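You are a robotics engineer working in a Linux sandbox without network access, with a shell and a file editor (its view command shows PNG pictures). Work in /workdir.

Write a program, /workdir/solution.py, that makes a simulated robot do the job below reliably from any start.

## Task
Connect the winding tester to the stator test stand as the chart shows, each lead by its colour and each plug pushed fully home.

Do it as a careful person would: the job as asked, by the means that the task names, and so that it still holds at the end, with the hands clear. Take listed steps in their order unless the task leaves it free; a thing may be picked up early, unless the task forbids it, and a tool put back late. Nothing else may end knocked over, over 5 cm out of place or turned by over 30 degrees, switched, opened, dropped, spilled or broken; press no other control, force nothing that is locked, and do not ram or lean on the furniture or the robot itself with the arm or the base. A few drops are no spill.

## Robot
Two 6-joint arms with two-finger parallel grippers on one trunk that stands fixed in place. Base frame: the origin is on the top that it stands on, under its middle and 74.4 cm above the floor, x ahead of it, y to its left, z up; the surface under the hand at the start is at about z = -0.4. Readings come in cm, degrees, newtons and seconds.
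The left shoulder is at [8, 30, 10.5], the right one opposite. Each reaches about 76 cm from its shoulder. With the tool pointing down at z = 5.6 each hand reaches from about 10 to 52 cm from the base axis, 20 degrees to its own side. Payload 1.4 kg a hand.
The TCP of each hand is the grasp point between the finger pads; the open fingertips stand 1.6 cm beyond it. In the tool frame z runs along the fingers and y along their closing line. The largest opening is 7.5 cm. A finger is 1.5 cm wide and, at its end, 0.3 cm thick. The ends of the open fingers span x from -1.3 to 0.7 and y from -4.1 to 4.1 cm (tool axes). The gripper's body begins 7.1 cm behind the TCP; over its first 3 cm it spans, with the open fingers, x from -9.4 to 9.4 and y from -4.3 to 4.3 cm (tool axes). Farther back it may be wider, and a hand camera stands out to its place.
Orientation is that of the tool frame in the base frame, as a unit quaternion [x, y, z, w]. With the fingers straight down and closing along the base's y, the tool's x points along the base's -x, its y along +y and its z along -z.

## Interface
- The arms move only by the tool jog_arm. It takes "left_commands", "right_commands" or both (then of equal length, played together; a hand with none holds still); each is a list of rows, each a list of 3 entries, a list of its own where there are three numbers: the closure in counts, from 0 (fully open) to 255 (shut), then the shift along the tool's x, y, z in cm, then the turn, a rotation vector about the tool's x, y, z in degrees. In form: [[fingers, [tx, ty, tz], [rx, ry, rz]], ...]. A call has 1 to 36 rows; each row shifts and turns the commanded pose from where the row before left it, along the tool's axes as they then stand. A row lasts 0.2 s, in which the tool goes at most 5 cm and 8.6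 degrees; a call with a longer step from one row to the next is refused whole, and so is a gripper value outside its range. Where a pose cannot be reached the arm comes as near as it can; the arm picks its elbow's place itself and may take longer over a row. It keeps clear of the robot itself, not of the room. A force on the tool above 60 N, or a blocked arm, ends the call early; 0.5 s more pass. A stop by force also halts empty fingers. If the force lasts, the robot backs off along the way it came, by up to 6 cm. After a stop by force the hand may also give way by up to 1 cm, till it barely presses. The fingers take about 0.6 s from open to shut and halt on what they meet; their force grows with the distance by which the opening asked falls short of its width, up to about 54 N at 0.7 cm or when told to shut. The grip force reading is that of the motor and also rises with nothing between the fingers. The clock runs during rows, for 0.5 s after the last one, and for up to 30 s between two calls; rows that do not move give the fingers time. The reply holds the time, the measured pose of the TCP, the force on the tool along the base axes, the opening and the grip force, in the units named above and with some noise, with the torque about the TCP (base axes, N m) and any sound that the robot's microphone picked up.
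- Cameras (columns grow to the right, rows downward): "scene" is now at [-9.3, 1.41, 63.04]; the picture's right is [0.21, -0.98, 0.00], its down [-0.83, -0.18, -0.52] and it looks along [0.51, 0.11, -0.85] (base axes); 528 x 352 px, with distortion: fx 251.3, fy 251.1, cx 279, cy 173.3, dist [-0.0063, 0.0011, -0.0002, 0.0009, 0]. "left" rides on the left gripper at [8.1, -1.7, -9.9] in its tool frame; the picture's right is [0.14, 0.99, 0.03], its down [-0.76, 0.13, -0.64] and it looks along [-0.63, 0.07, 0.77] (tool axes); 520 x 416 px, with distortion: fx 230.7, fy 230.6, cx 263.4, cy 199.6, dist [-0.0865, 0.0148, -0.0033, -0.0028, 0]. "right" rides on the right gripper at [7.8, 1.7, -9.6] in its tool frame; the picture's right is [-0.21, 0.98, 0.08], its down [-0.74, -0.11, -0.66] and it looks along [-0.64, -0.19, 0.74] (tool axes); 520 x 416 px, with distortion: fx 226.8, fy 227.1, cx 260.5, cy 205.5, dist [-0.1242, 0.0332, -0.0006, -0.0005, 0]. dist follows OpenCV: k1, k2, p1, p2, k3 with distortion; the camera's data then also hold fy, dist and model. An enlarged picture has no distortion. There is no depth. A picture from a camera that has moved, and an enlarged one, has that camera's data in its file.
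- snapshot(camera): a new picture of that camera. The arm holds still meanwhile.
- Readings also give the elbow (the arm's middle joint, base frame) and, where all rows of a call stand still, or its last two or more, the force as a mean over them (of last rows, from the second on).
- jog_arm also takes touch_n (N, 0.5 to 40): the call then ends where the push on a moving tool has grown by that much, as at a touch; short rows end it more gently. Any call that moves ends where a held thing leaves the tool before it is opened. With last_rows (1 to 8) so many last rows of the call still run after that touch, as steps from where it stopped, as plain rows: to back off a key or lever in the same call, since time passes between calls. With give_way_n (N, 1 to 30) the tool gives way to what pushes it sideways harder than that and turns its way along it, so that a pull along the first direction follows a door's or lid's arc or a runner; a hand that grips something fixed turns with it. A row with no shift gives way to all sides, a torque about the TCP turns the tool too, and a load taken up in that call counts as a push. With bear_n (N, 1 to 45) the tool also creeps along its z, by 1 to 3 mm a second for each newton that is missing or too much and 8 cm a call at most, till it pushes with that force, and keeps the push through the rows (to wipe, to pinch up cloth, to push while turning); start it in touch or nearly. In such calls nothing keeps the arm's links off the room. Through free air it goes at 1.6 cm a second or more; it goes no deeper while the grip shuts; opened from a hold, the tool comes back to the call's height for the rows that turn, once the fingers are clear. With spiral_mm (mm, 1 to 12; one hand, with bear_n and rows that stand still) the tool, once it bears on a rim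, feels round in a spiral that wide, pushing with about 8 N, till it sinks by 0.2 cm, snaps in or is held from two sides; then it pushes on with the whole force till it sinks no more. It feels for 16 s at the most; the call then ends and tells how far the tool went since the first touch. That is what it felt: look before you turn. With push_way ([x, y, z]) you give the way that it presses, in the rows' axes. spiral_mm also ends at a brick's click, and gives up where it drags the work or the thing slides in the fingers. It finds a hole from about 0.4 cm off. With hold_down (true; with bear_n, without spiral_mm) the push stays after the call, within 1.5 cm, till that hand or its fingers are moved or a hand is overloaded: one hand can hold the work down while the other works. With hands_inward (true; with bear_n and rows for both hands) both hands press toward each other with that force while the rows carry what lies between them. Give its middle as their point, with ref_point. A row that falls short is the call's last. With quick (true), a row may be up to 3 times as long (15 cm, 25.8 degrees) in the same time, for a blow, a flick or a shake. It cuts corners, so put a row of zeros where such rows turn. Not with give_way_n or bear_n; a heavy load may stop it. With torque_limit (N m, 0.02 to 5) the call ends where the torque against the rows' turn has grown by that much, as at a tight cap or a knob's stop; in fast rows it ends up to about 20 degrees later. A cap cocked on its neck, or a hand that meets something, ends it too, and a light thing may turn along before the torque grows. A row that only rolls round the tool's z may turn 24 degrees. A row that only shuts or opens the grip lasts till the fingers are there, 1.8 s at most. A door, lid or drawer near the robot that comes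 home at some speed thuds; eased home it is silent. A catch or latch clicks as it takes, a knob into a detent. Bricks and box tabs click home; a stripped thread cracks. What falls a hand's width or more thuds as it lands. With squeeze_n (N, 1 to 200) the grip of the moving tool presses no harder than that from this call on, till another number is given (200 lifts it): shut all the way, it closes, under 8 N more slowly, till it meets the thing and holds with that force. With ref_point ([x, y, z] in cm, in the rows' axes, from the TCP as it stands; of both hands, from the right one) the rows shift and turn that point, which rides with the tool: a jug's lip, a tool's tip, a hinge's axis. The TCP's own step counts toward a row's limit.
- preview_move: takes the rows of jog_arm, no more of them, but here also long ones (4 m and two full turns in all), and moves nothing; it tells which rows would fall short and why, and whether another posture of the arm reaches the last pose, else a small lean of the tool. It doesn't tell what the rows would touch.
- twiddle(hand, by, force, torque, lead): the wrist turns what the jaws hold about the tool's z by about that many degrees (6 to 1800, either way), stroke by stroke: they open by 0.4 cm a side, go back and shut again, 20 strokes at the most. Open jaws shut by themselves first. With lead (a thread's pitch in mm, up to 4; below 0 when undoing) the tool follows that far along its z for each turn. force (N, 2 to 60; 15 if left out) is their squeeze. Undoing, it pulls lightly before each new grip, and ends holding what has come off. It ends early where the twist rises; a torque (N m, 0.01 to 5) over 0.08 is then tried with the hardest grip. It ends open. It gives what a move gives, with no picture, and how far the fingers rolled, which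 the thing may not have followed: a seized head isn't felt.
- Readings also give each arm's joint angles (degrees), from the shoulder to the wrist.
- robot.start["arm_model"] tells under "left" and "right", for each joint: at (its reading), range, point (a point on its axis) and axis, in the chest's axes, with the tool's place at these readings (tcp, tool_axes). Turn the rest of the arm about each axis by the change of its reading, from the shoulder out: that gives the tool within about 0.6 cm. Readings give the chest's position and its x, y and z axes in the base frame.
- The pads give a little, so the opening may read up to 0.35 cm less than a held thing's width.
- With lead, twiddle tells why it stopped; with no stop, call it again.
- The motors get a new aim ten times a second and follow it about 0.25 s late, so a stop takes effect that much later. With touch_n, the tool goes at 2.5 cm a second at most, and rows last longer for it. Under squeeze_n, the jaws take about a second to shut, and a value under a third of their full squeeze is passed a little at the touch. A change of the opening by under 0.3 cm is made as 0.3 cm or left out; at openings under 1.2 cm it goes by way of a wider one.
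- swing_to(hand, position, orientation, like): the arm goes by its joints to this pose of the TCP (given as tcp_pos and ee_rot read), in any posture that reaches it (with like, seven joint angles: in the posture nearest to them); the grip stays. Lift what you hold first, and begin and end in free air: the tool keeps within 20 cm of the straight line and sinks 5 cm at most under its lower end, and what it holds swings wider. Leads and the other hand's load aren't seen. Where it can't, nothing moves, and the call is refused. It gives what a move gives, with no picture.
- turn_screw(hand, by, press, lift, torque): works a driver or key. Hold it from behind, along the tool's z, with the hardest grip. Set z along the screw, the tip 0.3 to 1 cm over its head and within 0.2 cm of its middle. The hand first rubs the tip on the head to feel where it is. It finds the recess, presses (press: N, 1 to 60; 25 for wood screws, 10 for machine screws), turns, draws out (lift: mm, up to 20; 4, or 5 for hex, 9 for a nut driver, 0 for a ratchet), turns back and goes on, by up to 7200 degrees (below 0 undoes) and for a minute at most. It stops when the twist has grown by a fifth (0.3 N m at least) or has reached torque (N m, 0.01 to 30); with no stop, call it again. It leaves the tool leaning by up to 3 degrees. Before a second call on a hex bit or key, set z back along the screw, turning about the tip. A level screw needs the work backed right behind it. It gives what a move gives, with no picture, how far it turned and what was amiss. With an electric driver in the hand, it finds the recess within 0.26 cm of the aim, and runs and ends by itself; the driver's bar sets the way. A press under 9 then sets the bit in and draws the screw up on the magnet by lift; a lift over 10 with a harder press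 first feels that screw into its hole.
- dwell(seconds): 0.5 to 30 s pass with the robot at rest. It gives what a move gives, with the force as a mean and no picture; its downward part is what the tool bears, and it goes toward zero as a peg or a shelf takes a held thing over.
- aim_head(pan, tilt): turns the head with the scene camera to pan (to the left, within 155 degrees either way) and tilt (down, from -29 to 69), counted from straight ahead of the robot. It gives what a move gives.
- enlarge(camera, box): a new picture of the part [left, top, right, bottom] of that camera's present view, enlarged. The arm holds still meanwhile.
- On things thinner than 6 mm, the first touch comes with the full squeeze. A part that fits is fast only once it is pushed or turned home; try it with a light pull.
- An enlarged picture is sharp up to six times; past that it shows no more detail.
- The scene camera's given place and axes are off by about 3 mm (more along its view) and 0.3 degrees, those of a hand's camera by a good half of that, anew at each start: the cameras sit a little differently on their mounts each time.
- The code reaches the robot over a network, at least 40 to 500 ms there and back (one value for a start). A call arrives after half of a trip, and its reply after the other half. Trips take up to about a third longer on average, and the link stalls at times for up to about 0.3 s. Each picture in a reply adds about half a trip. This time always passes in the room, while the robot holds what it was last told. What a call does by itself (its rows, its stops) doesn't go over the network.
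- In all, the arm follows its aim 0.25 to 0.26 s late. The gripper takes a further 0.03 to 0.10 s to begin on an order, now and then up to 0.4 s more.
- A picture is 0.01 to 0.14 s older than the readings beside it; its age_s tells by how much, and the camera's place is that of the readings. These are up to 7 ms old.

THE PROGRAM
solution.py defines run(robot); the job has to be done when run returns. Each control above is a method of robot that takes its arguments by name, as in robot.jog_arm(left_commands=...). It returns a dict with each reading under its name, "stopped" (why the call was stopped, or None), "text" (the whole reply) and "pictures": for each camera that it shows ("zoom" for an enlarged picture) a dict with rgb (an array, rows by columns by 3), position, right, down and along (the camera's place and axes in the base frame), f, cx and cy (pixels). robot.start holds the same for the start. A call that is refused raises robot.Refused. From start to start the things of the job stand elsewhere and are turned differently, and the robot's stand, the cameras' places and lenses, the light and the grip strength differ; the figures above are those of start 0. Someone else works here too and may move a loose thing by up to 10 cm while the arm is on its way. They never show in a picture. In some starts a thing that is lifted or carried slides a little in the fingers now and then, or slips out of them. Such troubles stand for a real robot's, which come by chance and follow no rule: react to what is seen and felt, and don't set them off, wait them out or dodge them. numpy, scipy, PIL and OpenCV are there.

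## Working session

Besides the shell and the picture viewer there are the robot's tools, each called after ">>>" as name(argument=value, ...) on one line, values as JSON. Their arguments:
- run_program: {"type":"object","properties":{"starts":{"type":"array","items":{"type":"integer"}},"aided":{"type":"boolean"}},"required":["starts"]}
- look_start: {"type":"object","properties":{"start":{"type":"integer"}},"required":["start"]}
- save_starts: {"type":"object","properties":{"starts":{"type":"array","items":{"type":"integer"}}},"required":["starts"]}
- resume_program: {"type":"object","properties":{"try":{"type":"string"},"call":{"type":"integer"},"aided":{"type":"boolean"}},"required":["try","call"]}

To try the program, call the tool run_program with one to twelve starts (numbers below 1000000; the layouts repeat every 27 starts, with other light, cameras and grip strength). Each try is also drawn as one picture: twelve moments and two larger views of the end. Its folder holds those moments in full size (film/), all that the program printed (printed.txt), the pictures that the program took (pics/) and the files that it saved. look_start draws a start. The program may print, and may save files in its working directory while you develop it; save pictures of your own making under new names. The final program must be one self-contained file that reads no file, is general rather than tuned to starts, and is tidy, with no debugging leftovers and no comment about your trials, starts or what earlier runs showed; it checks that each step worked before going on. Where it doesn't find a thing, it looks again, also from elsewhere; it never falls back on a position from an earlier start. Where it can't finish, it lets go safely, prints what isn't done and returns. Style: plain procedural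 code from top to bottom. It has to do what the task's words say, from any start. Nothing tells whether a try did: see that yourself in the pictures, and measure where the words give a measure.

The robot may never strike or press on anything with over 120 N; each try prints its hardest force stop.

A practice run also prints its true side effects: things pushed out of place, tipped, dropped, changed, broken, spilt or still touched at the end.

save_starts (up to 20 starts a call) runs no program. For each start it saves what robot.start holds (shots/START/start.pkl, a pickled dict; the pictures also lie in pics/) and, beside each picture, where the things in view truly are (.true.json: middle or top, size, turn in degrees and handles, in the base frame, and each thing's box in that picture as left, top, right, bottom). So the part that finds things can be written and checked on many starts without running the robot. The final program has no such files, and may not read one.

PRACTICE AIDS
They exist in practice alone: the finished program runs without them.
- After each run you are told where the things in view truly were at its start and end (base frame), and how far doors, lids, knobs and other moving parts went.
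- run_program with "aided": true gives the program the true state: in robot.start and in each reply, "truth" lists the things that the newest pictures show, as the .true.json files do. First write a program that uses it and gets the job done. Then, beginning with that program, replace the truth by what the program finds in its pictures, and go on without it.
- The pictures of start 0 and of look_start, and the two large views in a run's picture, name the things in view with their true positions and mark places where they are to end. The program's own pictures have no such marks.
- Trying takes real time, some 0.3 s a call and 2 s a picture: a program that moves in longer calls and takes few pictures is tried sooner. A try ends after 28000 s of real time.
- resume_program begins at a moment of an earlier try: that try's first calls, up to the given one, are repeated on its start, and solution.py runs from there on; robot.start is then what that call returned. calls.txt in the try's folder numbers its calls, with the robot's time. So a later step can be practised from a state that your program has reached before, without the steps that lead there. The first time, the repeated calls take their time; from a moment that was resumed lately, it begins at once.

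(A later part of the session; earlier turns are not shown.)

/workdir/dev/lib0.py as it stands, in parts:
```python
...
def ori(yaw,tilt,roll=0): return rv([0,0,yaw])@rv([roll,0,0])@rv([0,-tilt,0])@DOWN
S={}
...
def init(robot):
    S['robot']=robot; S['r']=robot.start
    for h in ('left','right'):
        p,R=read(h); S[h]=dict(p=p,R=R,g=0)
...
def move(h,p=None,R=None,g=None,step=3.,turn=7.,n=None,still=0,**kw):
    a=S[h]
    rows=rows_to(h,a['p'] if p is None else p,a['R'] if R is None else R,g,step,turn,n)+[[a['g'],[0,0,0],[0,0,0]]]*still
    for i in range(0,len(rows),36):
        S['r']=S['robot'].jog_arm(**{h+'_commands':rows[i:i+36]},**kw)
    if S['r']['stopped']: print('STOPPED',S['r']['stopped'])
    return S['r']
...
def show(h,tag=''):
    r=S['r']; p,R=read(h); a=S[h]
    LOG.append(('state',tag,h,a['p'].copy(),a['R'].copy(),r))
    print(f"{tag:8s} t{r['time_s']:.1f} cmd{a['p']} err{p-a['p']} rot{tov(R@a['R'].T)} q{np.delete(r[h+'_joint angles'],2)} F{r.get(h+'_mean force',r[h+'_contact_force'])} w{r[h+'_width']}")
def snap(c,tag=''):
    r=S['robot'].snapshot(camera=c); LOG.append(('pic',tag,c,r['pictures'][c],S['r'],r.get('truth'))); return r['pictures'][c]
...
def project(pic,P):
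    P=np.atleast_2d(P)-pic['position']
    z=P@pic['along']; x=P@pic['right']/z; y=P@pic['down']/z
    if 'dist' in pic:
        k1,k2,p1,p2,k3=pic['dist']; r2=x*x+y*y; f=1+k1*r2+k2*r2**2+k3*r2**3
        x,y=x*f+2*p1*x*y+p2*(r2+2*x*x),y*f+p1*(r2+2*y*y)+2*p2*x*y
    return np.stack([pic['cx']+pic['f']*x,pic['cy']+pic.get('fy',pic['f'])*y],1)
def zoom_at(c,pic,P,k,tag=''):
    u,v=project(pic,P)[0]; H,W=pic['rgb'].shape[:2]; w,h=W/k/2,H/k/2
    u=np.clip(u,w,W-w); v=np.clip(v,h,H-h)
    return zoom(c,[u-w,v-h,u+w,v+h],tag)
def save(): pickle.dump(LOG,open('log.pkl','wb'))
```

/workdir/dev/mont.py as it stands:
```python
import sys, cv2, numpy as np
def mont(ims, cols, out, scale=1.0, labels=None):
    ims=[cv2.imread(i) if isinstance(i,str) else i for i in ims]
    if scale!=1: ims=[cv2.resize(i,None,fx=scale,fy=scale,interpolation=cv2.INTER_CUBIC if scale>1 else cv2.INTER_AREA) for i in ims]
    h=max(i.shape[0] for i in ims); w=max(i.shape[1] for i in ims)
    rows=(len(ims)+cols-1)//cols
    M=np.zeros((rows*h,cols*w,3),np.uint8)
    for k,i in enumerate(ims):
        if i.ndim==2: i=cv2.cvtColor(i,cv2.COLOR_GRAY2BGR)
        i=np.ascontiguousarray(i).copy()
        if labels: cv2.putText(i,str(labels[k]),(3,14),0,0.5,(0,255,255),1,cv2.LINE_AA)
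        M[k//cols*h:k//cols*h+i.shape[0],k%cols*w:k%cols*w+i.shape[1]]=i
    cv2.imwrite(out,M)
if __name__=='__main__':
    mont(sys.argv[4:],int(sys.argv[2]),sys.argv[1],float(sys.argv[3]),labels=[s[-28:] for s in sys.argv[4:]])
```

```bash
cd /workdir; head -78 runs/004_start0/printed.txt | cut -c1-170; python3 dev/mont.py view/m1.png 3 1 $(ls runs/004_start0/pics/*.png | tail -n +4)
```

```text
go       t5.8 cmd[30. -5.  8.] err[-0.47 -0.29  0.2 ] rot[0.11 0.8  1.26] q[41.4 23.4 86.1 71.  89.4 40. ] F[-3.7, -3.7, -2.2] w1.58
dw       t7.0 cmd[30. -5.  8.] err[-0.46 -0.17  0.21] rot[0.   0.69 0.34] q[41.4 23.4 86.1 70.9 89.5 41. ] F[-4.35, -3.86, -1.69] w1.58
dw       t8.2 cmd[30. -5.  8.] err[-0.46 -0.17  0.21] rot[0.   0.69 0.34] q[41.4 23.4 86.1 70.9 89.5 41. ] F[-4.58, -3.73, -1.45] w1.58
dw       t9.4 cmd[30. -5.  8.] err[-0.46 -0.17  0.21] rot[0.   0.69 0.34] q[41.4 23.4 86.1 70.9 89.5 41. ] F[-4.56, -3.75, -1.54] w1.58
dw       t10.7 cmd[30. -5.  8.] err[-0.46 -0.17  0.21] rot[0.   0.69 0.34] q[41.4 23.4 86.1 70.9 89.5 41. ] F[-4.4, -4.02, -1.89] w1.58
dw       t11.9 cmd[30. -5.  8.] err[-0.46 -0.17  0.21] rot[0.   0.69 0.34] q[41.4 23.4 86.1 70.9 89.5 41. ] F[-4.33, -4.0, -1.86] w1.58
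dw       t13.1 cmd[30. -5.  8.] err[-0.46 -0.17  0.21] rot[0.   0.69 0.34] q[41.4 23.4 86.1 70.9 89.5 41. ] F[-4.11, -4.1, -1.63] w1.58
dw5      t18.8 cmd[30. -5.  8.] err[-0.46 -0.17  0.21] rot[0.   0.69 0.34] q[41.4 23.4 86.1 70.9 89.5 41. ] F[-4.31, -4.21, -1.74] w1.58
ax0      t23.1 cmd[30.15 -5.    8.  ] err[-0.51 -0.19  0.24] rot[0.11 0.57 0.34] q[41.3 23.5 86.  70.9 89.5 41. ] F[-5.0, -4.1, -1.3] w1.58
ax0      t24.0 cmd[30.3 -5.   8. ] err[-0.58 -0.14  0.3 ] rot[0.23 0.34 0.34] q[41.3 23.5 85.7 70.9 89.5 41. ] F[-5.6, -4.3, -1.2] w1.58
ax0      t24.9 cmd[30.45 -5.    8.  ] err[-0.58 -0.05  0.33] rot[0.34 0.34 0.34] q[41.2 23.7 85.4 71.  89.5 41. ] F[-5.3, -4.4, -2.2] w1.58
ax0      t25.8 cmd[30.6 -5.   8. ] err[-0.58  0.08  0.26] rot[0.34 0.34 0.34] q[41.2 24.2 84.9 71.  89.5 41. ] F[-5.1, -4.0, -1.9] w1.58
ax0      t26.8 cmd[30.75 -5.    8.  ] err[-0.5   0.16  0.28] rot[0.46 0.23 0.23] q[41.1 24.4 84.4 71.  89.5 41. ] F[-6.2, -4.0, -2.4] w1.58
ax0      t27.7 cmd[30.9 -5.   8. ] err[-0.6   0.1   0.31] rot[0.46 0.11 0.  ] q[41.  24.4 84.4 71.  89.5 40.9] F[-5.4, -4.1, -1.3] w1.58
ax0      t28.6 cmd[31.05 -5.    8.  ] err[-0.58  0.12  0.24] rot[ 0.46  0.23 -0.11] q[40.8 24.7 84.1 71.  89.5 40.9] F[-6.0, -3.6, -1.6] w1.58
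ax0      t29.6 cmd[31.2 -5.   8. ] err[-0.53  0.08  0.29] rot[ 0.57  0.   -0.23] q[40.6 24.9 83.8 71.  89.5 40.7] F[-5.8, -4.0, -1.5] w1.58
ax0      t30.5 cmd[31.35 -5.    8.  ] err[-0.57  0.15  0.21] rot[ 0.57  0.   -0.11] q[40.6 25.2 83.5 71.  89.5 40.7] F[-5.8, -4.0, -1.8] w1.58
ax0      t31.4 cmd[31.5 -5.   8. ] err[-0.59  0.1   0.21] rot[ 0.57  0.   -0.11] q[40.4 25.4 83.2 71.  89.5 40.5] F[-6.3, -3.2, -2.2] w1.58
ax0      t32.3 cmd[31.35 -5.    8.  ] err[-0.44  0.1   0.21] rot[ 0.57  0.   -0.11] q[40.4 25.4 83.2 71.  89.5 40.5] F[-6.1, -3.7, -1.9] w1.58
ax0      t33.3 cmd[31.2 -5.   8. ] err[-0.3   0.12  0.22] rot[ 0.57  0.   -0.11] q[40.4 25.4 83.2 71.  89.5 40.5] F[-4.8, -3.0, -2.9] w1.58
ax0      t34.2 cmd[31.05 -5.    8.  ] err[-0.15  0.12  0.22] rot[ 0.57  0.   -0.11] q[40.4 25.3 83.2 71.  89.5 40.5] F[-2.8, -2.8, -1.0] w1.58
ax0      t35.1 cmd[30.9 -5.   8. ] err[-0.01  0.18  0.23] rot[ 0.57  0.   -0.11] q[40.5 25.3 83.2 71.  89.5 40.6] F[0.1, -0.1, 0.4] w1.58
ax0      t36.0 cmd[30.75 -5.    8.  ] err[0.09 0.23 0.23] rot[0.57 0.   0.  ] q[40.6 25.3 83.2 71.  89.5 40.6] F[1.6, 0.7, 0.7] w1.58
ax0      t37.0 cmd[30.6 -5.   8. ] err[0.17 0.21 0.18] rot[0.57 0.   0.11] q[40.6 25.3 83.4 71.  89.5 40.6] F[2.9, 2.4, 1.2] w1.58
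ax0      t37.9 cmd[30.45 -5.    8.  ] err[0.15 0.11 0.05] rot[0.34 0.34 0.11] q[40.7 25.3 83.8 71.  89.5 40.6] F[3.5, 2.9, 2.1] w1.58
ax0      t38.8 cmd[30.3 -5.   8. ] err[ 0.17  0.03 -0.1 ] rot[0.11 0.57 0.  ] q[40.7 25.3 84.2 70.9 89.5 40.7] F[3.4, 2.4, 0.5] w1.58
ax0      t39.8 cmd[30.15 -5.    8.  ] err[ 0.15  0.02 -0.27] rot[-0.11  0.8   0.  ] q[40.9 25.2 84.6 70.8 89.5 40.8] F[5.0, 2.4, 1.8] w1.58
ax0      t40.7 cmd[30. -5.  8.] err[ 0.14  0.01 -0.39] rot[-0.23  1.03  0.11] q[41.  25.2 85.  70.7 89.5 41. ] F[5.2, 2.9, 1.2] w1.58
ax1      t41.6 cmd[30.   -4.85  8.  ] err[ 0.04 -0.05 -0.38] rot[-0.34  1.03  0.11] q[41.2 25.2 84.9 70.7 89.5 41.1] F[2.2, 2.0, 0.3] w1.58
ax1      t42.5 cmd[30.  -4.7  8. ] err[-0.   -0.15 -0.38] rot[-0.23  1.03  0.11] q[41.3 25.2 84.9 70.7 89.5 41.3] F[2.4, 1.0, 0.1] w1.58
ax1      t43.5 cmd[30.   -4.55  8.  ] err[-0.07 -0.25 -0.38] rot[-0.34  1.03  0.11] q[41.5 25.3 84.9 70.8 89.5 41.4] F[-0.6, -0.8, -0.9] w1.58
ax1      t44.4 cmd[30.  -4.4  8. ] err[-0.14 -0.28 -0.39] rot[-0.34  1.03  0.11] q[41.7 25.3 84.9 70.8 89.5 41.6] F[-0.6, -2.4, -2.5] w1.58
ax1      t45.3 cmd[30.   -4.25  8.  ] err[-0.18 -0.38 -0.39] rot[-0.34  1.03  0.11] q[41.8 25.3 84.9 70.8 89.5 41.7] F[-2.1, -3.3, -2.4] w1.58
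ax1      t46.2 cmd[30.  -4.1  8. ] err[-0.2  -0.35 -0.31] rot[-0.11  0.8   0.11] q[42.  25.3 84.6 70.8 89.5 41.9] F[-2.9, -3.4, -2.8] w1.58
ax1      t47.2 cmd[30.   -3.95  8.  ] err[-0.04 -0.25 -0.06] rot[0.34 0.34 0.  ] q[42.1 25.3 84.  70.8 89.5 42. ] F[-2.9, -4.2, -2.0] w1.58
ax1      t48.1 cmd[30.  -3.8  8. ] err[-0.07 -0.27 -0.05] rot[0.34 0.34 0.  ] q[42.3 25.3 83.9 70.8 89.5 42.2] F[-3.1, -4.3, -2.1] w1.58
ax1      t49.0 cmd[30.   -3.65  8.  ] err[-0.08 -0.25  0.09] rot[0.46 0.11 0.  ] q[42.5 25.3 83.6 70.9 89.5 42.4] F[-4.1, -4.2, -2.1] w1.58
ax1      t50.0 cmd[30.  -3.5  8. ] err[-0.07 -0.23  0.22] rot[0.69 0.   0.  ] q[42.7 25.3 83.2 71.  89.5 42.6] F[-4.4, -4.8, -2.7] w1.58
ax1      t50.9 cmd[30.   -3.65  8.  ] err[-0.07 -0.09  0.2 ] rot[0.57 0.   0.  ] q[42.6 25.4 83.2 71.  89.5 42.6] F[-3.3, -4.5, -1.7] w1.58
ax1      t51.8 cmd[30.  -3.8  8. ] err[-0.02  0.02  0.2 ] rot[ 0.57  0.   -0.11] q[42.5 25.4 83.2 71.  89.5 42.6] F[-4.1, -3.6, -0.8] w1.58
ax1      t52.7 cmd[30.   -3.95  8.  ] err[-0.    0.15  0.22] rot[ 0.57  0.   -0.11] q[42.5 25.3 83.2 70.9 89.5 42.6] F[-0.5, -0.8, 0.0] w1.58
ax1      t53.7 cmd[30.  -4.1  8. ] err[0.03 0.28 0.22] rot[ 0.69  0.   -0.11] q[42.5 25.3 83.3 70.9 89.5 42.6] F[0.5, 0.3, 0.6] w1.58
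ax1      t54.6 cmd[30.   -4.25  8.  ] err[0.08 0.39 0.21] rot[ 0.69 -0.11 -0.23] q[42.4 25.3 83.3 70.9 89.5 42.6] F[1.5, 2.2, 1.6] w1.58
ax1      t55.5 cmd[30.  -4.4  8. ] err[0.02 0.46 0.13] rot[ 0.46  0.11 -0.23] q[42.3 25.3 83.5 70.9 89.6 42.6] F[2.2, 2.2, 2.0] w1.58
ax1      t56.4 cmd[30.   -4.55  8.  ] err[-0.15  0.43 -0.07] rot[ 0.23  0.46 -0.23] q[42.3 25.3 84.  70.9 89.6 42.5] F[2.2, 4.0, 1.1] w1.58
ax1      t57.4 cmd[30.  -4.7  8. ] err[-0.12  0.38 -0.14] rot[ 0.11  0.57 -0.23] q[42.1 25.3 84.2 70.9 89.6 42.3] F[4.0, 3.9, 1.6] w1.58
ax1      t58.3 cmd[30.   -4.85  8.  ] err[-0.28  0.35 -0.35] rot[-0.34  1.03 -0.23] q[42.  25.3 84.9 70.8 89.6 42.1] F[3.7, 4.9, 2.2] w1.58
ax1      t59.2 cmd[30. -5.  8.] err[-0.17  0.38 -0.36] rot[-0.34  1.03 -0.23] q[41.7 25.3 84.9 70.8 89.6 41.9] F[3.8, 4.6, 0.8] w1.58
ax2      t60.1 cmd[30.   -5.    8.15] err[-0.17  0.36 -0.51] rot[-0.34  1.03 -0.11] q[41.7 25.3 84.9 70.8 89.6 41.9] F[3.2, 4.3, 0.4] w1.58
ax2      t61.1 cmd[30.  -5.   8.3] err[-0.19  0.35 -0.65] rot[-0.34  1.03 -0.11] q[41.7 25.3 84.8 70.9 89.6 41.9] F[2.4, 3.0, -1.0] w1.58
ax2      t62.0 cmd[30.   -5.    8.45] err[-0.22  0.33 -0.79] rot[-0.34  1.15 -0.11] q[41.7 25.3 84.8 71.  89.6 41.9] F[1.2, 2.9, -0.3] w1.58
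ax2      t62.9 cmd[30.  -5.   8.6] err[-0.27  0.26 -0.93] rot[-0.46  1.26 -0.11] q[41.7 25.3 84.8 71.2 89.6 41.9] F[0.5, 2.6, -1.8] w1.58
ax2      t64.0 cmd[30.   -5.    8.75] err[-0.37  0.18 -1.05] rot[-0.69  1.49 -0.11] q[41.7 25.3 84.8 71.5 89.6 41.9] F[-0.1, 0.4, -2.9] w1.58
ax2      t64.9 cmd[30.  -5.   8.9] err[-0.43  0.11 -1.17] rot[-0.92  1.72 -0.23] q[41.7 25.3 84.8 71.8 89.6 41.9] F[-0.7, 0.7, -4.0] w1.58
ax2      t65.8 cmd[30.   -5.    9.05] err[-0.44  0.1  -1.14] rot[-1.03  1.72 -0.23] q[41.7 25.3 84.4 72.3 89.6 41.9] F[0.4, 0.1, -2.5] w1.58
ax2      t66.7 cmd[30.  -5.   9.2] err[-0.41  0.19 -1.08] rot[-0.8   1.6  -0.23] q[41.7 25.3 83.9 72.6 89.6 41.9] F[-0.4, 1.4, -1.7] w1.58
ax2      t67.7 cmd[30.   -5.    9.35] err[-0.45  0.07 -1.18] rot[-1.03  1.83 -0.11] q[41.7 25.2 83.9 72.9 89.6 41.8] F[-1.0, 1.6, -3.6] w1.58
ax2      t68.6 cmd[30.  -5.   9.5] err[-0.47  0.01 -1.17] rot[-1.03  1.83 -0.11] q[41.7 25.1 83.7 73.2 89.6 41.8] F[0.0, 1.2, -2.7] w1.58
ax2      t69.5 cmd[30.   -5.    9.35] err[-0.45  0.04 -1.  ] rot[-0.92  1.72 -0.11] q[41.7 25.1 83.7 73.2 89.6 41.8] F[-0.2, 1.1, -2.7] w1.58
ax2      t70.5 cmd[30.  -5.   9.2] err[-0.44  0.06 -0.85] rot[-0.92  1.72 -0.11] q[41.7 25.1 83.7 73.1 89.6 41.8] F[0.7, 2.8, -2.2] w1.58
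ax2      t71.4 cmd[30.   -5.    9.05] err[-0.43  0.09 -0.72] rot[-0.92  1.72 -0.11] q[41.7 25.1 83.7 73.1 89.6 41.8] F[1.1, 0.9, -1.0] w1.58
ax2      t72.3 cmd[30.  -5.   8.9] err[-0.36  0.14 -0.59] rot[-0.69  1.49 -0.11] q[41.7 25.1 83.7 72.8 89.6 41.8] F[3.0, 3.5, 0.6] w1.58
ax2      t73.2 cmd[30.   -5.    8.75] err[-0.26  0.22 -0.48] rot[-0.46  1.15 -0.11] q[41.7 25.1 83.7 72.5 89.6 41.8] F[2.7, 3.8, 0.4] w1.58
ax2      t74.2 cmd[30.  -5.   8.6] err[-0.16  0.32 -0.34] rot[-0.34  1.03 -0.11] q[41.7 25.1 83.7 72.1 89.6 41.8] F[3.8, 4.3, 1.6] w1.58
ax2      t75.1 cmd[30.   -5.    8.45] err[-0.18  0.32 -0.36] rot[-0.34  1.03 -0.11] q[41.7 25.1 84.1 71.8 89.6 41.8] F[3.8, 4.5, 1.2] w1.58
ax2      t76.0 cmd[30.  -5.   8.3] err[-0.11  0.37 -0.29] rot[-0.23  0.92 -0.11] q[41.7 25.1 84.3 71.4 89.6 41.8] F[4.0, 4.2, 1.3] w1.58
ax2      t77.0 cmd[30.   -5.    8.15] err[-0.14  0.37 -0.25] rot[-0.23  0.8  -0.11] q[41.7 25.1 84.5 71.1 89.6 41.8] F[4.2, 4.8, 1.1] w1.58
ax2      t77.9 cmd[30. -5.  8.] err[-0.13  0.37 -0.24] rot[-0.23  0.8  -0.11] q[41.7 25.1 84.8 70.8 89.6 41.8] F[3.9, 3.9, 1.0] w1.58
pre      t80.6 cmd[ 34. -19.   3.] err[-0.11  0.17 -0.32] rot[ 0.14  0.99 -0.21] q[ 21.6   7.1 119.   40.8  95.1  21.3] F[4.22, 2.49, 0.34] w0.0
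push     t82.1 cmd[ 34.5 -19.    3. ] err[-0.58  0.09 -0.32] rot[ 0.01  0.99 -0.11] q[ 21.5   7.2 119.   40.8  95.1  21. ] F[-0.8, 0.99, -0.94] w0.0
push     t83.7 cmd[ 35. -19.   3.] err[-0.63  0.14 -0.04] rot[ 0.24  0.41 -0.08] q[ 21.3   7.2 118.2  40.8  95.1  20.8] F[-4.93, -1.04, -0.74] w0.0
push     t85.2 cmd[ 35.5 -19.    3. ] err[-0.66  0.07 -0.06] rot[ 0.14  0.41 -0.21] q[ 20.9   8.2 117.3  40.8  95.   20.4] F[-5.45, -1.02, -0.83] w0.0
push     t86.8 cmd[ 36. -19.   3.] err[-0.65  0.   -0.04] rot[ 0.04  0.3  -0.34] q[ 20.5   9.  116.2  41.   95.1  20.3] F[-5.99, -1.72, -1.23] w0.0
push     t88.3 cmd[ 36.5 -19.    3. ] err[-1.03 -0.06  0.04] rot[-0.18  0.99 -0.37] q[ 20.4   9.7 115.1  42.1  95.1  20.1] F[-8.14, -1.71, -0.03] w0.0
push     t89.8 cmd[ 37. -19.   3.] err[-1.68 -0.1   0.17] rot[-0.65  1.9  -0.32] q[ 20.4  10.2 114.1  43.6  95.1  20.1] F[-10.22, -1.63, 1.58] w0.0
push     t91.3 cmd[ 37.5 -19.    3. ] err[-2.33 -0.19  0.36] rot[-1.12  3.18 -0.26] q[ 20.3  10.9 112.9  45.5  95.1  20. ] F[-12.81, -1.41, 3.35] w0.0
push     t92.8 cmd[ 38. -19.   3.] err[-2.96 -0.27  0.5 ] rot[-1.38  4.33 -0.07] q[ 20.2  11.5 111.8  47.1  95.   19.7] F[-15.01, -1.42, 4.37] w0.0
push     t94.4 cmd[ 38.5 -19.    3. ] err[-3.11 -0.26  0.6 ] rot[-1.41  4.67  0.16] q[ 19.9  12.4 110.4  47.9  94.7  19.2] F[-14.25, -0.85, 4.71] w0.0
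```

View /workdir/view/m1.png

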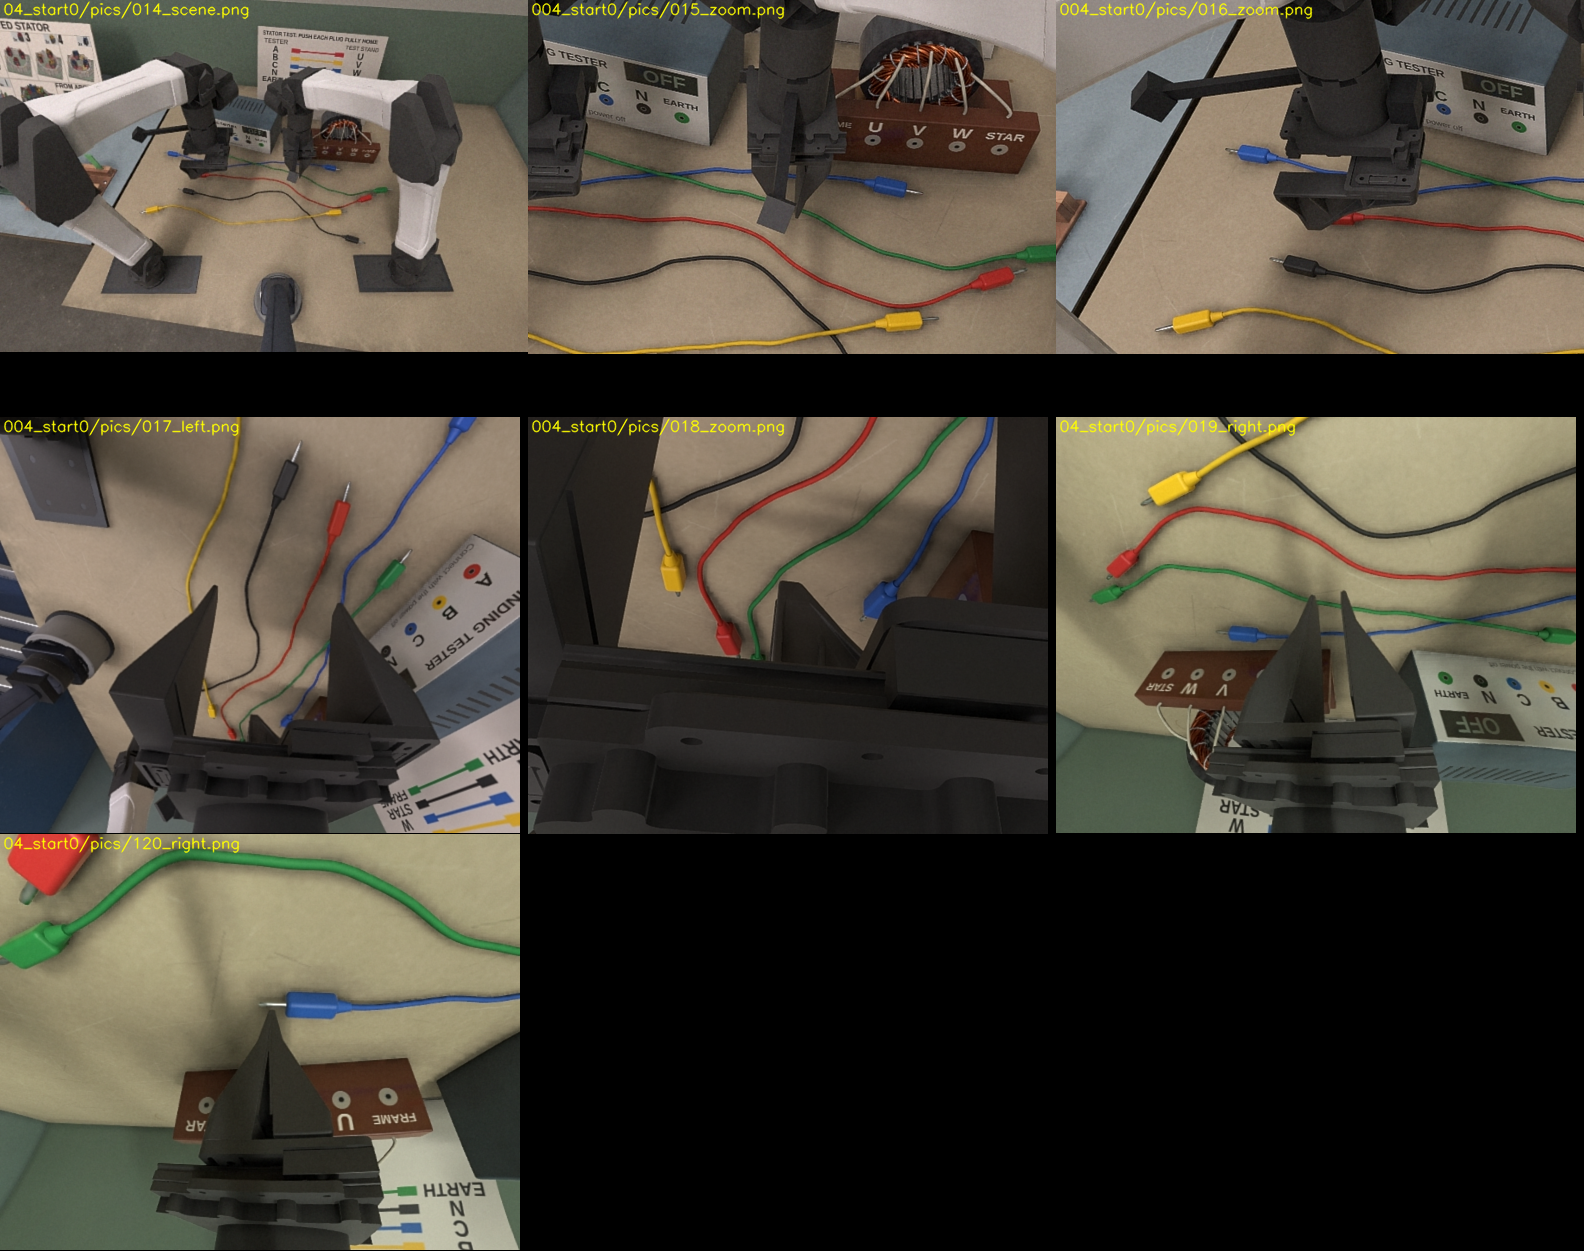

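```bash
cd /workdir; cat > dev/kin.py <<'E'
import numpy as np
from scipy.spatial.transform import Rotation as Rot
def model(start,h):
    m=start['arm_model'][h]; k=[i for i,a in enumerate(m['axis']) if np.linalg.norm(a)>.5]
    c=np.array(start['chest position']); ax=np.array(m['axis'])[k]
    return dict(at=np.array(m['at'])[k],pt=np.array(m['point'])[k]+c,ax=ax/np.linalg.norm(ax,axis=1)[:,None],rng=np.array(m['range'])[k],p=np.array(m['tcp'])+c,R=Rot.from_matrix(np.array(m['tool_axes']).T).as_matrix())
def rot(a,t):
    K=np.array([[0,-a[2],a[1]],[a[2],0,-a[0]],[-a[1],a[0],0]]); return np.eye(3)+np.sin(t)*K+(1-np.cos(t))*K@K
def fk(m,q,jac=False):
    R=np.eye(3); t=np.zeros(3); A=[];P=[]
    for a,p,d in zip(m['ax'],m['pt'],np.radians(q-m['at'])):
        A.append(R@a);P.append(R@p+t)
        r=rot(a,d); t=t+R@(p-r@p); R=R@r
    p=R@m['p']+t; R=R@m['R']
    if not jac: return p,R
    A=np.array(A);P=np.array(P)
    return p,R,np.vstack([np.radians(np.cross(A,p-P)).T,A.T])
def ik(m,p,R,q):
    q=np.array(q,float)
    for i in range(50):
        a,b,J=fk(m,q,True); e=np.r_[p-a,np.degrees(Rot.from_matrix(R@b.T).as_rotvec())]
        d=np.linalg.solve(J.T@J+1e-5*np.eye(6),J.T@e); q+=d*min(1,20/max(1e-9,abs(d).max()))
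        if abs(d).max()<1e-4: break
    return q
def qread(m,r,h):
    q0=np.delete(r[h+'_joint angles'],2); p=np.array(r[h+'_tcp_pos']); R=Rot.from_quat(r[h+'_ee_rot']).as_matrix()
    a,b,J=fk(m,q0,True); e=np.r_[p-a,np.degrees(Rot.from_matrix(R@b.T).as_rotvec())]
    W=np.r_[[100]*3,[25]*3]
    return q0+np.linalg.lstsq(np.vstack([J*W[:,None],np.eye(6)*25]),np.r_[e*W,np.zeros(6)],rcond=None)[0]
E
cat > dev/a1.py <<'E'
import pickle,sys,json,os
sys.path.insert(0,'dev')
from lib0 import *; from kin import *
st=pickle.load(open('shots/0/start.pkl','rb')); m=model(st,'right')
L=[l for l in pickle.load(open('runs/004_start0/log.pkl','rb')) if l[0]=='state']
D=[];T=[]
for _,tag,h,p,R,r in L:
    q=np.delete(r[h+'_joint angles'],2); a,b,J=fk(m,q,True)
    q2=qread(m,r,h)
    qc=ik(m,p,R,q)
    F=np.r_[r.get(h+'_mean force',r[h+'_contact_force']),r[h+'_ft_torque']]
    Js=J.copy(); Js[:3]*=180/np.pi/100
    tau=Js.T@F
    D.append(qc-q2);T.append(tau)
    if len(D)%2==0: print(tag,a-r[h+'_tcp_pos'],q2,qc-q2,tau)
D=np.array(D);T=np.array(T)
for j in range(6):
    c=np.polyfit(np.radians(D[:,j]),T[:,j],1); print(j,c,np.std(np.polyval(c,np.radians(D[:,j]))-T[:,j]))
from scipy.optimize import least_squares
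for s in range(0,30):
    if s==16: continue
    st=pickle.load(open(f'shots/{s}/start.pkl','rb'))
    for h in ('left','right'):
        pic=st['pictures'][h]
        th=[t for t in json.load(open(f'shots/{s}/pics/000_{h}.true.json'))['things'] if 'plug' in t['name'] and min(t['box'])>1 and t['box'][2]<518]
        if not th: continue
        P=np.array([t['centre'] for t in th]); B=np.array([t['box'] for t in th]); c=(B[:,:2]+B[:,2:])/2
        if s<10: print(s,h,[(tuple(a.round().astype(int).tolist()),tuple(b.round().astype(int).tolist())) for a,b in zip(c,c-project(pic,P))])
E
python3 dev/a1.py
```

```text
dw [0.03 0.   0.02] [41.42 23.42 86.13 70.94 89.51 41.04] [-0.08  0.57 -0.46 -0.59  0.49  0.31] [ 0.18  0.75  1.98  1.41  0.   -0.18]
dw [0.03 0.   0.02] [41.42 23.42 86.13 70.94 89.51 41.04] [-0.08  0.57 -0.46 -0.59  0.49  0.31] [ 0.32  0.65  1.92  1.39 -0.05 -0.23]
dw [0.03 0.   0.02] [41.42 23.42 86.13 70.94 89.51 41.04] [-0.08  0.57 -0.46 -0.59  0.49  0.31] [ 0.21  0.8   2.03  1.41  0.04 -0.25]
dw5 [0.03 0.   0.02] [41.42 23.42 86.13 70.94 89.51 41.04] [-0.08  0.57 -0.46 -0.59  0.49  0.31] [ 0.13  0.7   1.97  1.38  0.08 -0.23]
ax0 [0.03 0.05 0.02] [41.3  23.48 85.77 70.93 89.56 40.97] [-0.26  1.02 -0.84 -0.36  0.44  0.08] [ 0.37  0.6   2.18  1.71 -0.13 -0.19]
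ax0 [ 0.   -0.01 -0.03] [41.23 24.17 84.88 71.   89.51 40.94] [-0.48  0.85 -0.7  -0.19  0.49 -0.19] [ 0.29  0.77  2.12  1.49 -0.04 -0.15]
ax0 [-0.02  0.02  0.  ] [40.96 24.4  84.4  71.   89.54 40.93] [-0.5   1.15 -0.98  0.04  0.46 -0.47] [ 0.33  0.56  2.05  1.57 -0.11 -0.15]
ax0 [-0.03  0.02 -0.04] [40.56 24.85 83.79 71.01 89.53 40.74] [-0.38  1.23 -1.14  0.27  0.47 -0.57] [ 0.45  0.66  2.17  1.64 -0.12 -0.16]
ax0 [ 0.02  0.07 -0.02] [40.36 25.35 83.24 71.06 89.54 40.48] [-0.48  1.26 -1.38  0.47  0.46 -0.59] [ 0.72  0.85  2.24  1.54 -0.28 -0.07]
ax0 [ 0.03  0.05 -0.03] [40.39 25.35 83.23 71.06 89.53 40.5 ] [-0.21  0.73 -0.58  0.21  0.47 -0.32] [ 0.45  1.03  2.03  1.19 -0.1  -0.12]
ax0 [-0.01  0.04  0.02] [40.47 25.33 83.22 71.04 89.54 40.59] [-0.01  0.22  0.2   0.    0.46 -0.13] [-0.05 -0.15 -0.11 -0.01 -0.07 -0.  ]
ax0 [ 0.   -0.01 -0.01] [40.63 25.29 83.4  70.98 89.54 40.56] [ 0.12 -0.26  0.78 -0.18  0.47  0.2 ] [-0.14 -0.46 -1.22 -0.84 -0.07  0.11]
ax0 [ 0.01  0.01 -0.03] [40.7  25.25 84.2  70.93 89.52 40.7 ] [ 0.34 -0.74  0.73 -0.36  0.48  0.35] [-0.22 -0.2  -1.14 -0.91 -0.01  0.07]
ax0 [-0.01 -0.   -0.  ] [41.01 25.21 84.99 70.7  89.51 40.95] [ 0.33 -1.22  0.68 -0.35  0.49  0.4 ] [-0.54 -0.54 -1.8  -1.33  0.08  0.07]
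ax1 [0.04 0.04 0.03] [41.31 25.22 84.95 70.75 89.51 41.24] [ 0.37 -0.77  0.06 -0.2   0.49  0.44] [-0.26 -0.06 -0.64 -0.55  0.07 -0.06]
ax1 [-0.03  0.03 -0.01] [41.67 25.29 84.88 70.81 89.55 41.57] [ 0.35 -0.39 -0.53 -0.06  0.45  0.45] [-0.37  0.86  1.06  0.38  0.26 -0.16]
ax1 [-0.    0.04  0.02] [41.98 25.3  84.64 70.8  89.54 41.88] [ 0.37  0.07 -0.95  0.16  0.46  0.48] [-0.02  1.02  1.76  0.94  0.16 -0.2 ]
ax1 [-0.03  0.02  0.02] [42.25 25.33 83.91 70.79 89.51 42.23] [ 0.43  0.5  -0.9   0.38  0.49  0.46] [-0.18  0.79  1.79  1.14  0.2  -0.23]
ax1 [-0.03  0.04  0.03] [42.63 25.33 83.22 70.99 89.51 42.61] [ 0.38  0.97 -0.9   0.39  0.49  0.4 ] [ 0.06  0.99  2.23  1.42  0.09 -0.26]
ax1 [ 0.  0. -0.] [42.51 25.39 83.2  71.01 89.53 42.62] [ 0.17  0.44 -0.19  0.15  0.47  0.07] [ 0.2   0.39  1.6   1.28 -0.05 -0.15]
ax1 [-0.05  0.04 -0.01] [42.43 25.3  83.29 70.92 89.52 42.57] [-0.07  0.07  0.4   0.03  0.48 -0.21] [-0.08 -0.23 -0.29 -0.13 -0.04  0.03]
ax1 [ 0.01 -0.   -0.  ] [42.31 25.31 83.49 70.92 89.59 42.57] [-0.29 -0.41  0.86 -0.18  0.41 -0.55] [-0.13 -0.72 -1.24 -0.67 -0.14  0.19]
ax1 [-0.    0.05  0.  ] [42.04 25.27 84.24 70.91 89.59 42.28] [-0.36 -0.82  0.77 -0.37  0.42 -0.59] [-0.15 -0.64 -1.79 -1.25 -0.15  0.22]
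ax1 [ 0.02 -0.03 -0.05] [41.73 25.26 84.86 70.83 89.57 41.93] [-0.38 -1.27  0.8  -0.48  0.43 -0.58] [ 0.08 -0.41 -1.73 -1.36 -0.25  0.25]
ax2 [ 0.04 -0.   -0.02] [41.74 25.27 84.82 70.93 89.58 41.87] [-0.39 -1.34  0.25  0.08  0.42 -0.52] [ 0.08  0.18 -0.83 -0.98 -0.1   0.16]
ax2 [ 0.03  0.01 -0.02] [41.71 25.26 84.82 71.21 89.56 41.86] [-0.36 -1.4  -0.35  0.45  0.44 -0.51] [ 0.46  0.49 -0.22 -0.61 -0.29  0.14]
ax2 [-0.   -0.01 -0.03] [41.69 25.27 84.78 71.82 89.57 41.91] [-0.35 -1.46 -0.91  0.51  0.44 -0.56] [ 0.31  1.26  0.82 -0.18 -0.08  0.06]
ax2 [ 0.04 -0.04 -0.04] [41.75 25.25 83.9  72.61 89.54 41.94] [-0.4  -1.48 -0.66  0.38  0.46 -0.59] [ 0.39  0.51  0.17 -0.24 -0.16  0.1 ]
ax2 [-0.01  0.04 -0.02] [41.65 25.08 83.7  73.24 89.59 41.78] [-0.3  -1.35 -1.09  0.42  0.41 -0.43] [ 0.25  0.84  0.35 -0.31 -0.11  0.08]
ax2 [-0.01  0.01 -0.05] [41.67 25.05 83.68 73.14 89.58 41.79] [-0.32 -1.28 -0.44 -0.14  0.42 -0.44] [ 0.45  0.67 -0.15 -0.65 -0.24  0.15]
ax2 [ 0.    0.02 -0.03] [41.67 25.06 83.7  72.82 89.57 41.79] [-0.33 -1.25  0.16 -0.5   0.43 -0.44] [ 0.02 -0.23 -1.25 -1.   -0.19  0.2 ]
ax2 [ 0.02  0.03 -0.02] [41.68 25.07 83.72 72.17 89.59 41.79] [-0.33 -1.21  0.76 -0.51  0.41 -0.45] [-0.01 -0.63 -1.81 -1.28 -0.19  0.26]
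ax2 [-0.02 -0.01 -0.04] [41.68 25.08 84.26 71.43 89.58 41.8 ] [-0.34 -1.15  0.81 -0.43  0.42 -0.45] [-0.05 -0.53 -1.77 -1.3  -0.17  0.22]
ax2 [ 0.02  0.01 -0.02] [41.71 25.08 84.8  70.84 89.61 41.81] [-0.37 -1.09  0.86 -0.49  0.39 -0.47] [-0.11 -0.42 -1.62 -1.22 -0.12  0.22]
push [-0.    0.02 -0.02] [ 21.47   7.16 119.    40.81  95.11  21.  ] [-0.35 -0.06 -0.66 -0.29  0.25 -0.54] [ 0.34  0.33  0.4   0.14 -0.21  0.07]
push [-0.    0.04 -0.04] [ 20.85   8.15 117.29  40.84  95.04  20.43] [-0.38  0.88 -1.17 -0.08  0.16 -0.61] [ 0.26  0.66  2.06  1.35 -0.21  0.02]
push [-0.02  0.05  0.02] [ 20.32   9.73 115.1   42.08  95.11  20.09] [-0.48  1.22 -1.28 -1.   -0.07 -0.87] [ 0.3   0.2   2.34  1.59 -0.16  0.04]
push [-0.01  0.01 -0.02] [ 20.3   10.88 112.89  45.52  95.14  19.97] [-1.04  2.   -1.42 -4.04 -0.24 -1.31] [ 0.83 -1.15  2.26  1.97 -0.22  0.11]
push [0.02 0.   0.01] [ 19.92  12.4  110.42  47.91  94.73  19.19] [-1.21  2.4  -1.4  -5.97  0.04 -1.08] [ 1.2  -1.52  2.28  2.28 -0.24  0.06]
push [ 0.02  0.   -0.01] [ 19.41  14.27 107.73  48.6   94.6   18.59] [-1.23  2.47 -1.22 -6.13  0.03 -0.98] [ 1.14 -1.82  2.23  2.32 -0.16  0.03]
push [-0.    0.06  0.02] [ 18.84  16.01 105.22  49.01  94.45  18.1 ] [-1.15  2.66 -1.3  -5.92  0.06 -0.98] [ 1.26 -1.94  2.15  2.37 -0.3   0.1 ]
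push [-0.03  0.03  0.01] [ 18.37  17.91 102.6   49.85  94.31  18.05] [-1.15  2.72 -1.36 -6.07  0.08 -1.38] [ 1.04 -1.85  2.11  2.32 -0.22  0.16]
push [ 0.02 -0.02 -0.02] [17.82 19.98 99.79 50.54 94.17 17.54] [-1.04  2.62 -1.32 -6.    0.11 -1.3 ] [ 1.09 -1.96  2.07  2.41 -0.22  0.17]
push [-0.02  0.01  0.  ] [17.38 21.81 97.09 51.78 94.   17.08] [-1.03  2.79 -1.5  -6.39  0.18 -1.25] [ 1.12 -1.75  2.39  2.62 -0.21  0.14]
push [0.01 0.   0.01] [17.   23.62 94.21 53.72 93.88 16.6 ] [-1.05  3.01 -1.58 -7.41  0.19 -1.16] [ 1.12 -2.02  2.71  2.82 -0.21  0.15]
back [ 0.    0.03 -0.02] [ 20.07  10.75 114.41  41.41  94.72  19.4 ] [ 0.08 -0.77  0.57 -0.5   0.4   0.12] [-0.16 -0.35 -1.49 -1.03  0.04  0.  ]
0 [-49.18   0.02] 0.21225948670104713
1 [-19.57   0.03] 0.8265393806940932
2 [-107.19   -0.04] 0.6373544325581882
3 [-20.01   0.2 ] 1.0246748469789946
4 [19.32 -0.22] 0.12181546622971157
5 [-9.74 -0.05] 0.12291157368055143Traceback (most recent call last):
  File "/workdir/dev/a1.py", line 25, in <module>
    th=[t for t in json.load(open(f'shots/{s}/pics/000_{h}.true.json'))['things'] if 'plug' in t['name'] and min(t['box'])>1 and t['box'][2]<518]
                                                                                                                 ~^^^^^^^
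KeyError: 'box'
```

```bash
cd /workdir; python3 - <<'E'
import pickle,sys,os
sys.path.insert(0,'dev')
from lib0 import *
A=[]
for s in sorted(int(x) for x in os.listdir('shots')):
    if not os.path.exists(f'shots/{s}/start.pkl'): continue
    st=pickle.load(open(f'shots/{s}/start.pkl','rb'))
    for h in ('left','right'):
        pic=st['pictures'][h]; R=Rot.from_quat(st[h+'_ee_rot']).as_matrix(); p=np.array(st[h+'_tcp_pos'])
        A.append(np.r_[R.T@(pic['position']-p),R.T@pic['along'],pic['f'],project(pic,p+R[:,2]*0.9)[0],p])
A=np.array(A)
for B in (A[::2],A[1::2]): print(B.min(0));print(B.max(0))
E
cat > dev/e2.py <<'E'
def run(robot):
    init(robot)
    move('left',[24,37,16],ori(20,10)); show('left')
    move('right',[24,-37,16],ori(-20,10)); show('right')
    S['r']=robot.aim_head(pan=0,tilt=55)
    p=snap('scene','scene')
    for P in ([42,27,0],[42,0,0],[42,-28,0],[19,24,0],[19,0,0],[19,-25,0]):
        zoom_at('scene',p,P,850/p['f'],'tile')
    zoom_at('scene',p,[44,13,5],1150/p['f'],'tester')
    zoom_at('scene',p,[41,-21,4],1050/p['f'],'stand')
    zoom_at('scene',p,[66,-5,20],750/p['f'],'chart')
    for h,y in (('left',13),('right',-21)):
        for (x,dy,z,yaw,tilt) in [(30,0,9,0,15),(31,0,4,0,15),(31,7,4,0,15),(31,-7,4,0,15),(27,0,5,20,15),(27,0,5,-20,15),(30,0,5,0,0)]:
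            move(h,[x,y+dy,z],ori(yaw,tilt),g=0,still=3); show(h); snap(h,'panel')
        move(h,[28,y,12]); move(h,[24,37*np.sign(y),16],ori(20*np.sign(y),10))
    save()
E
cat dev/lib0.py dev/e2.py > solution.py
```

```text
[  7.44  -2.15 -10.14  -0.7    0.06   0.69 200.8  232.41 173.12  39.65  29.33  11.14]
[  8.69  -0.92  -9.57  -0.57   0.2    0.81 273.8  283.74 221.64  39.87  29.49  13.88]
[  7.54   0.93 -10.19  -0.71  -0.19   0.7  199.9  224.75 162.94  39.69 -29.66  12.1 ]
[  8.67   2.27  -9.58  -0.57  -0.06   0.8  282.3  286.23 220.68  42.93 -21.51  14.66]
```

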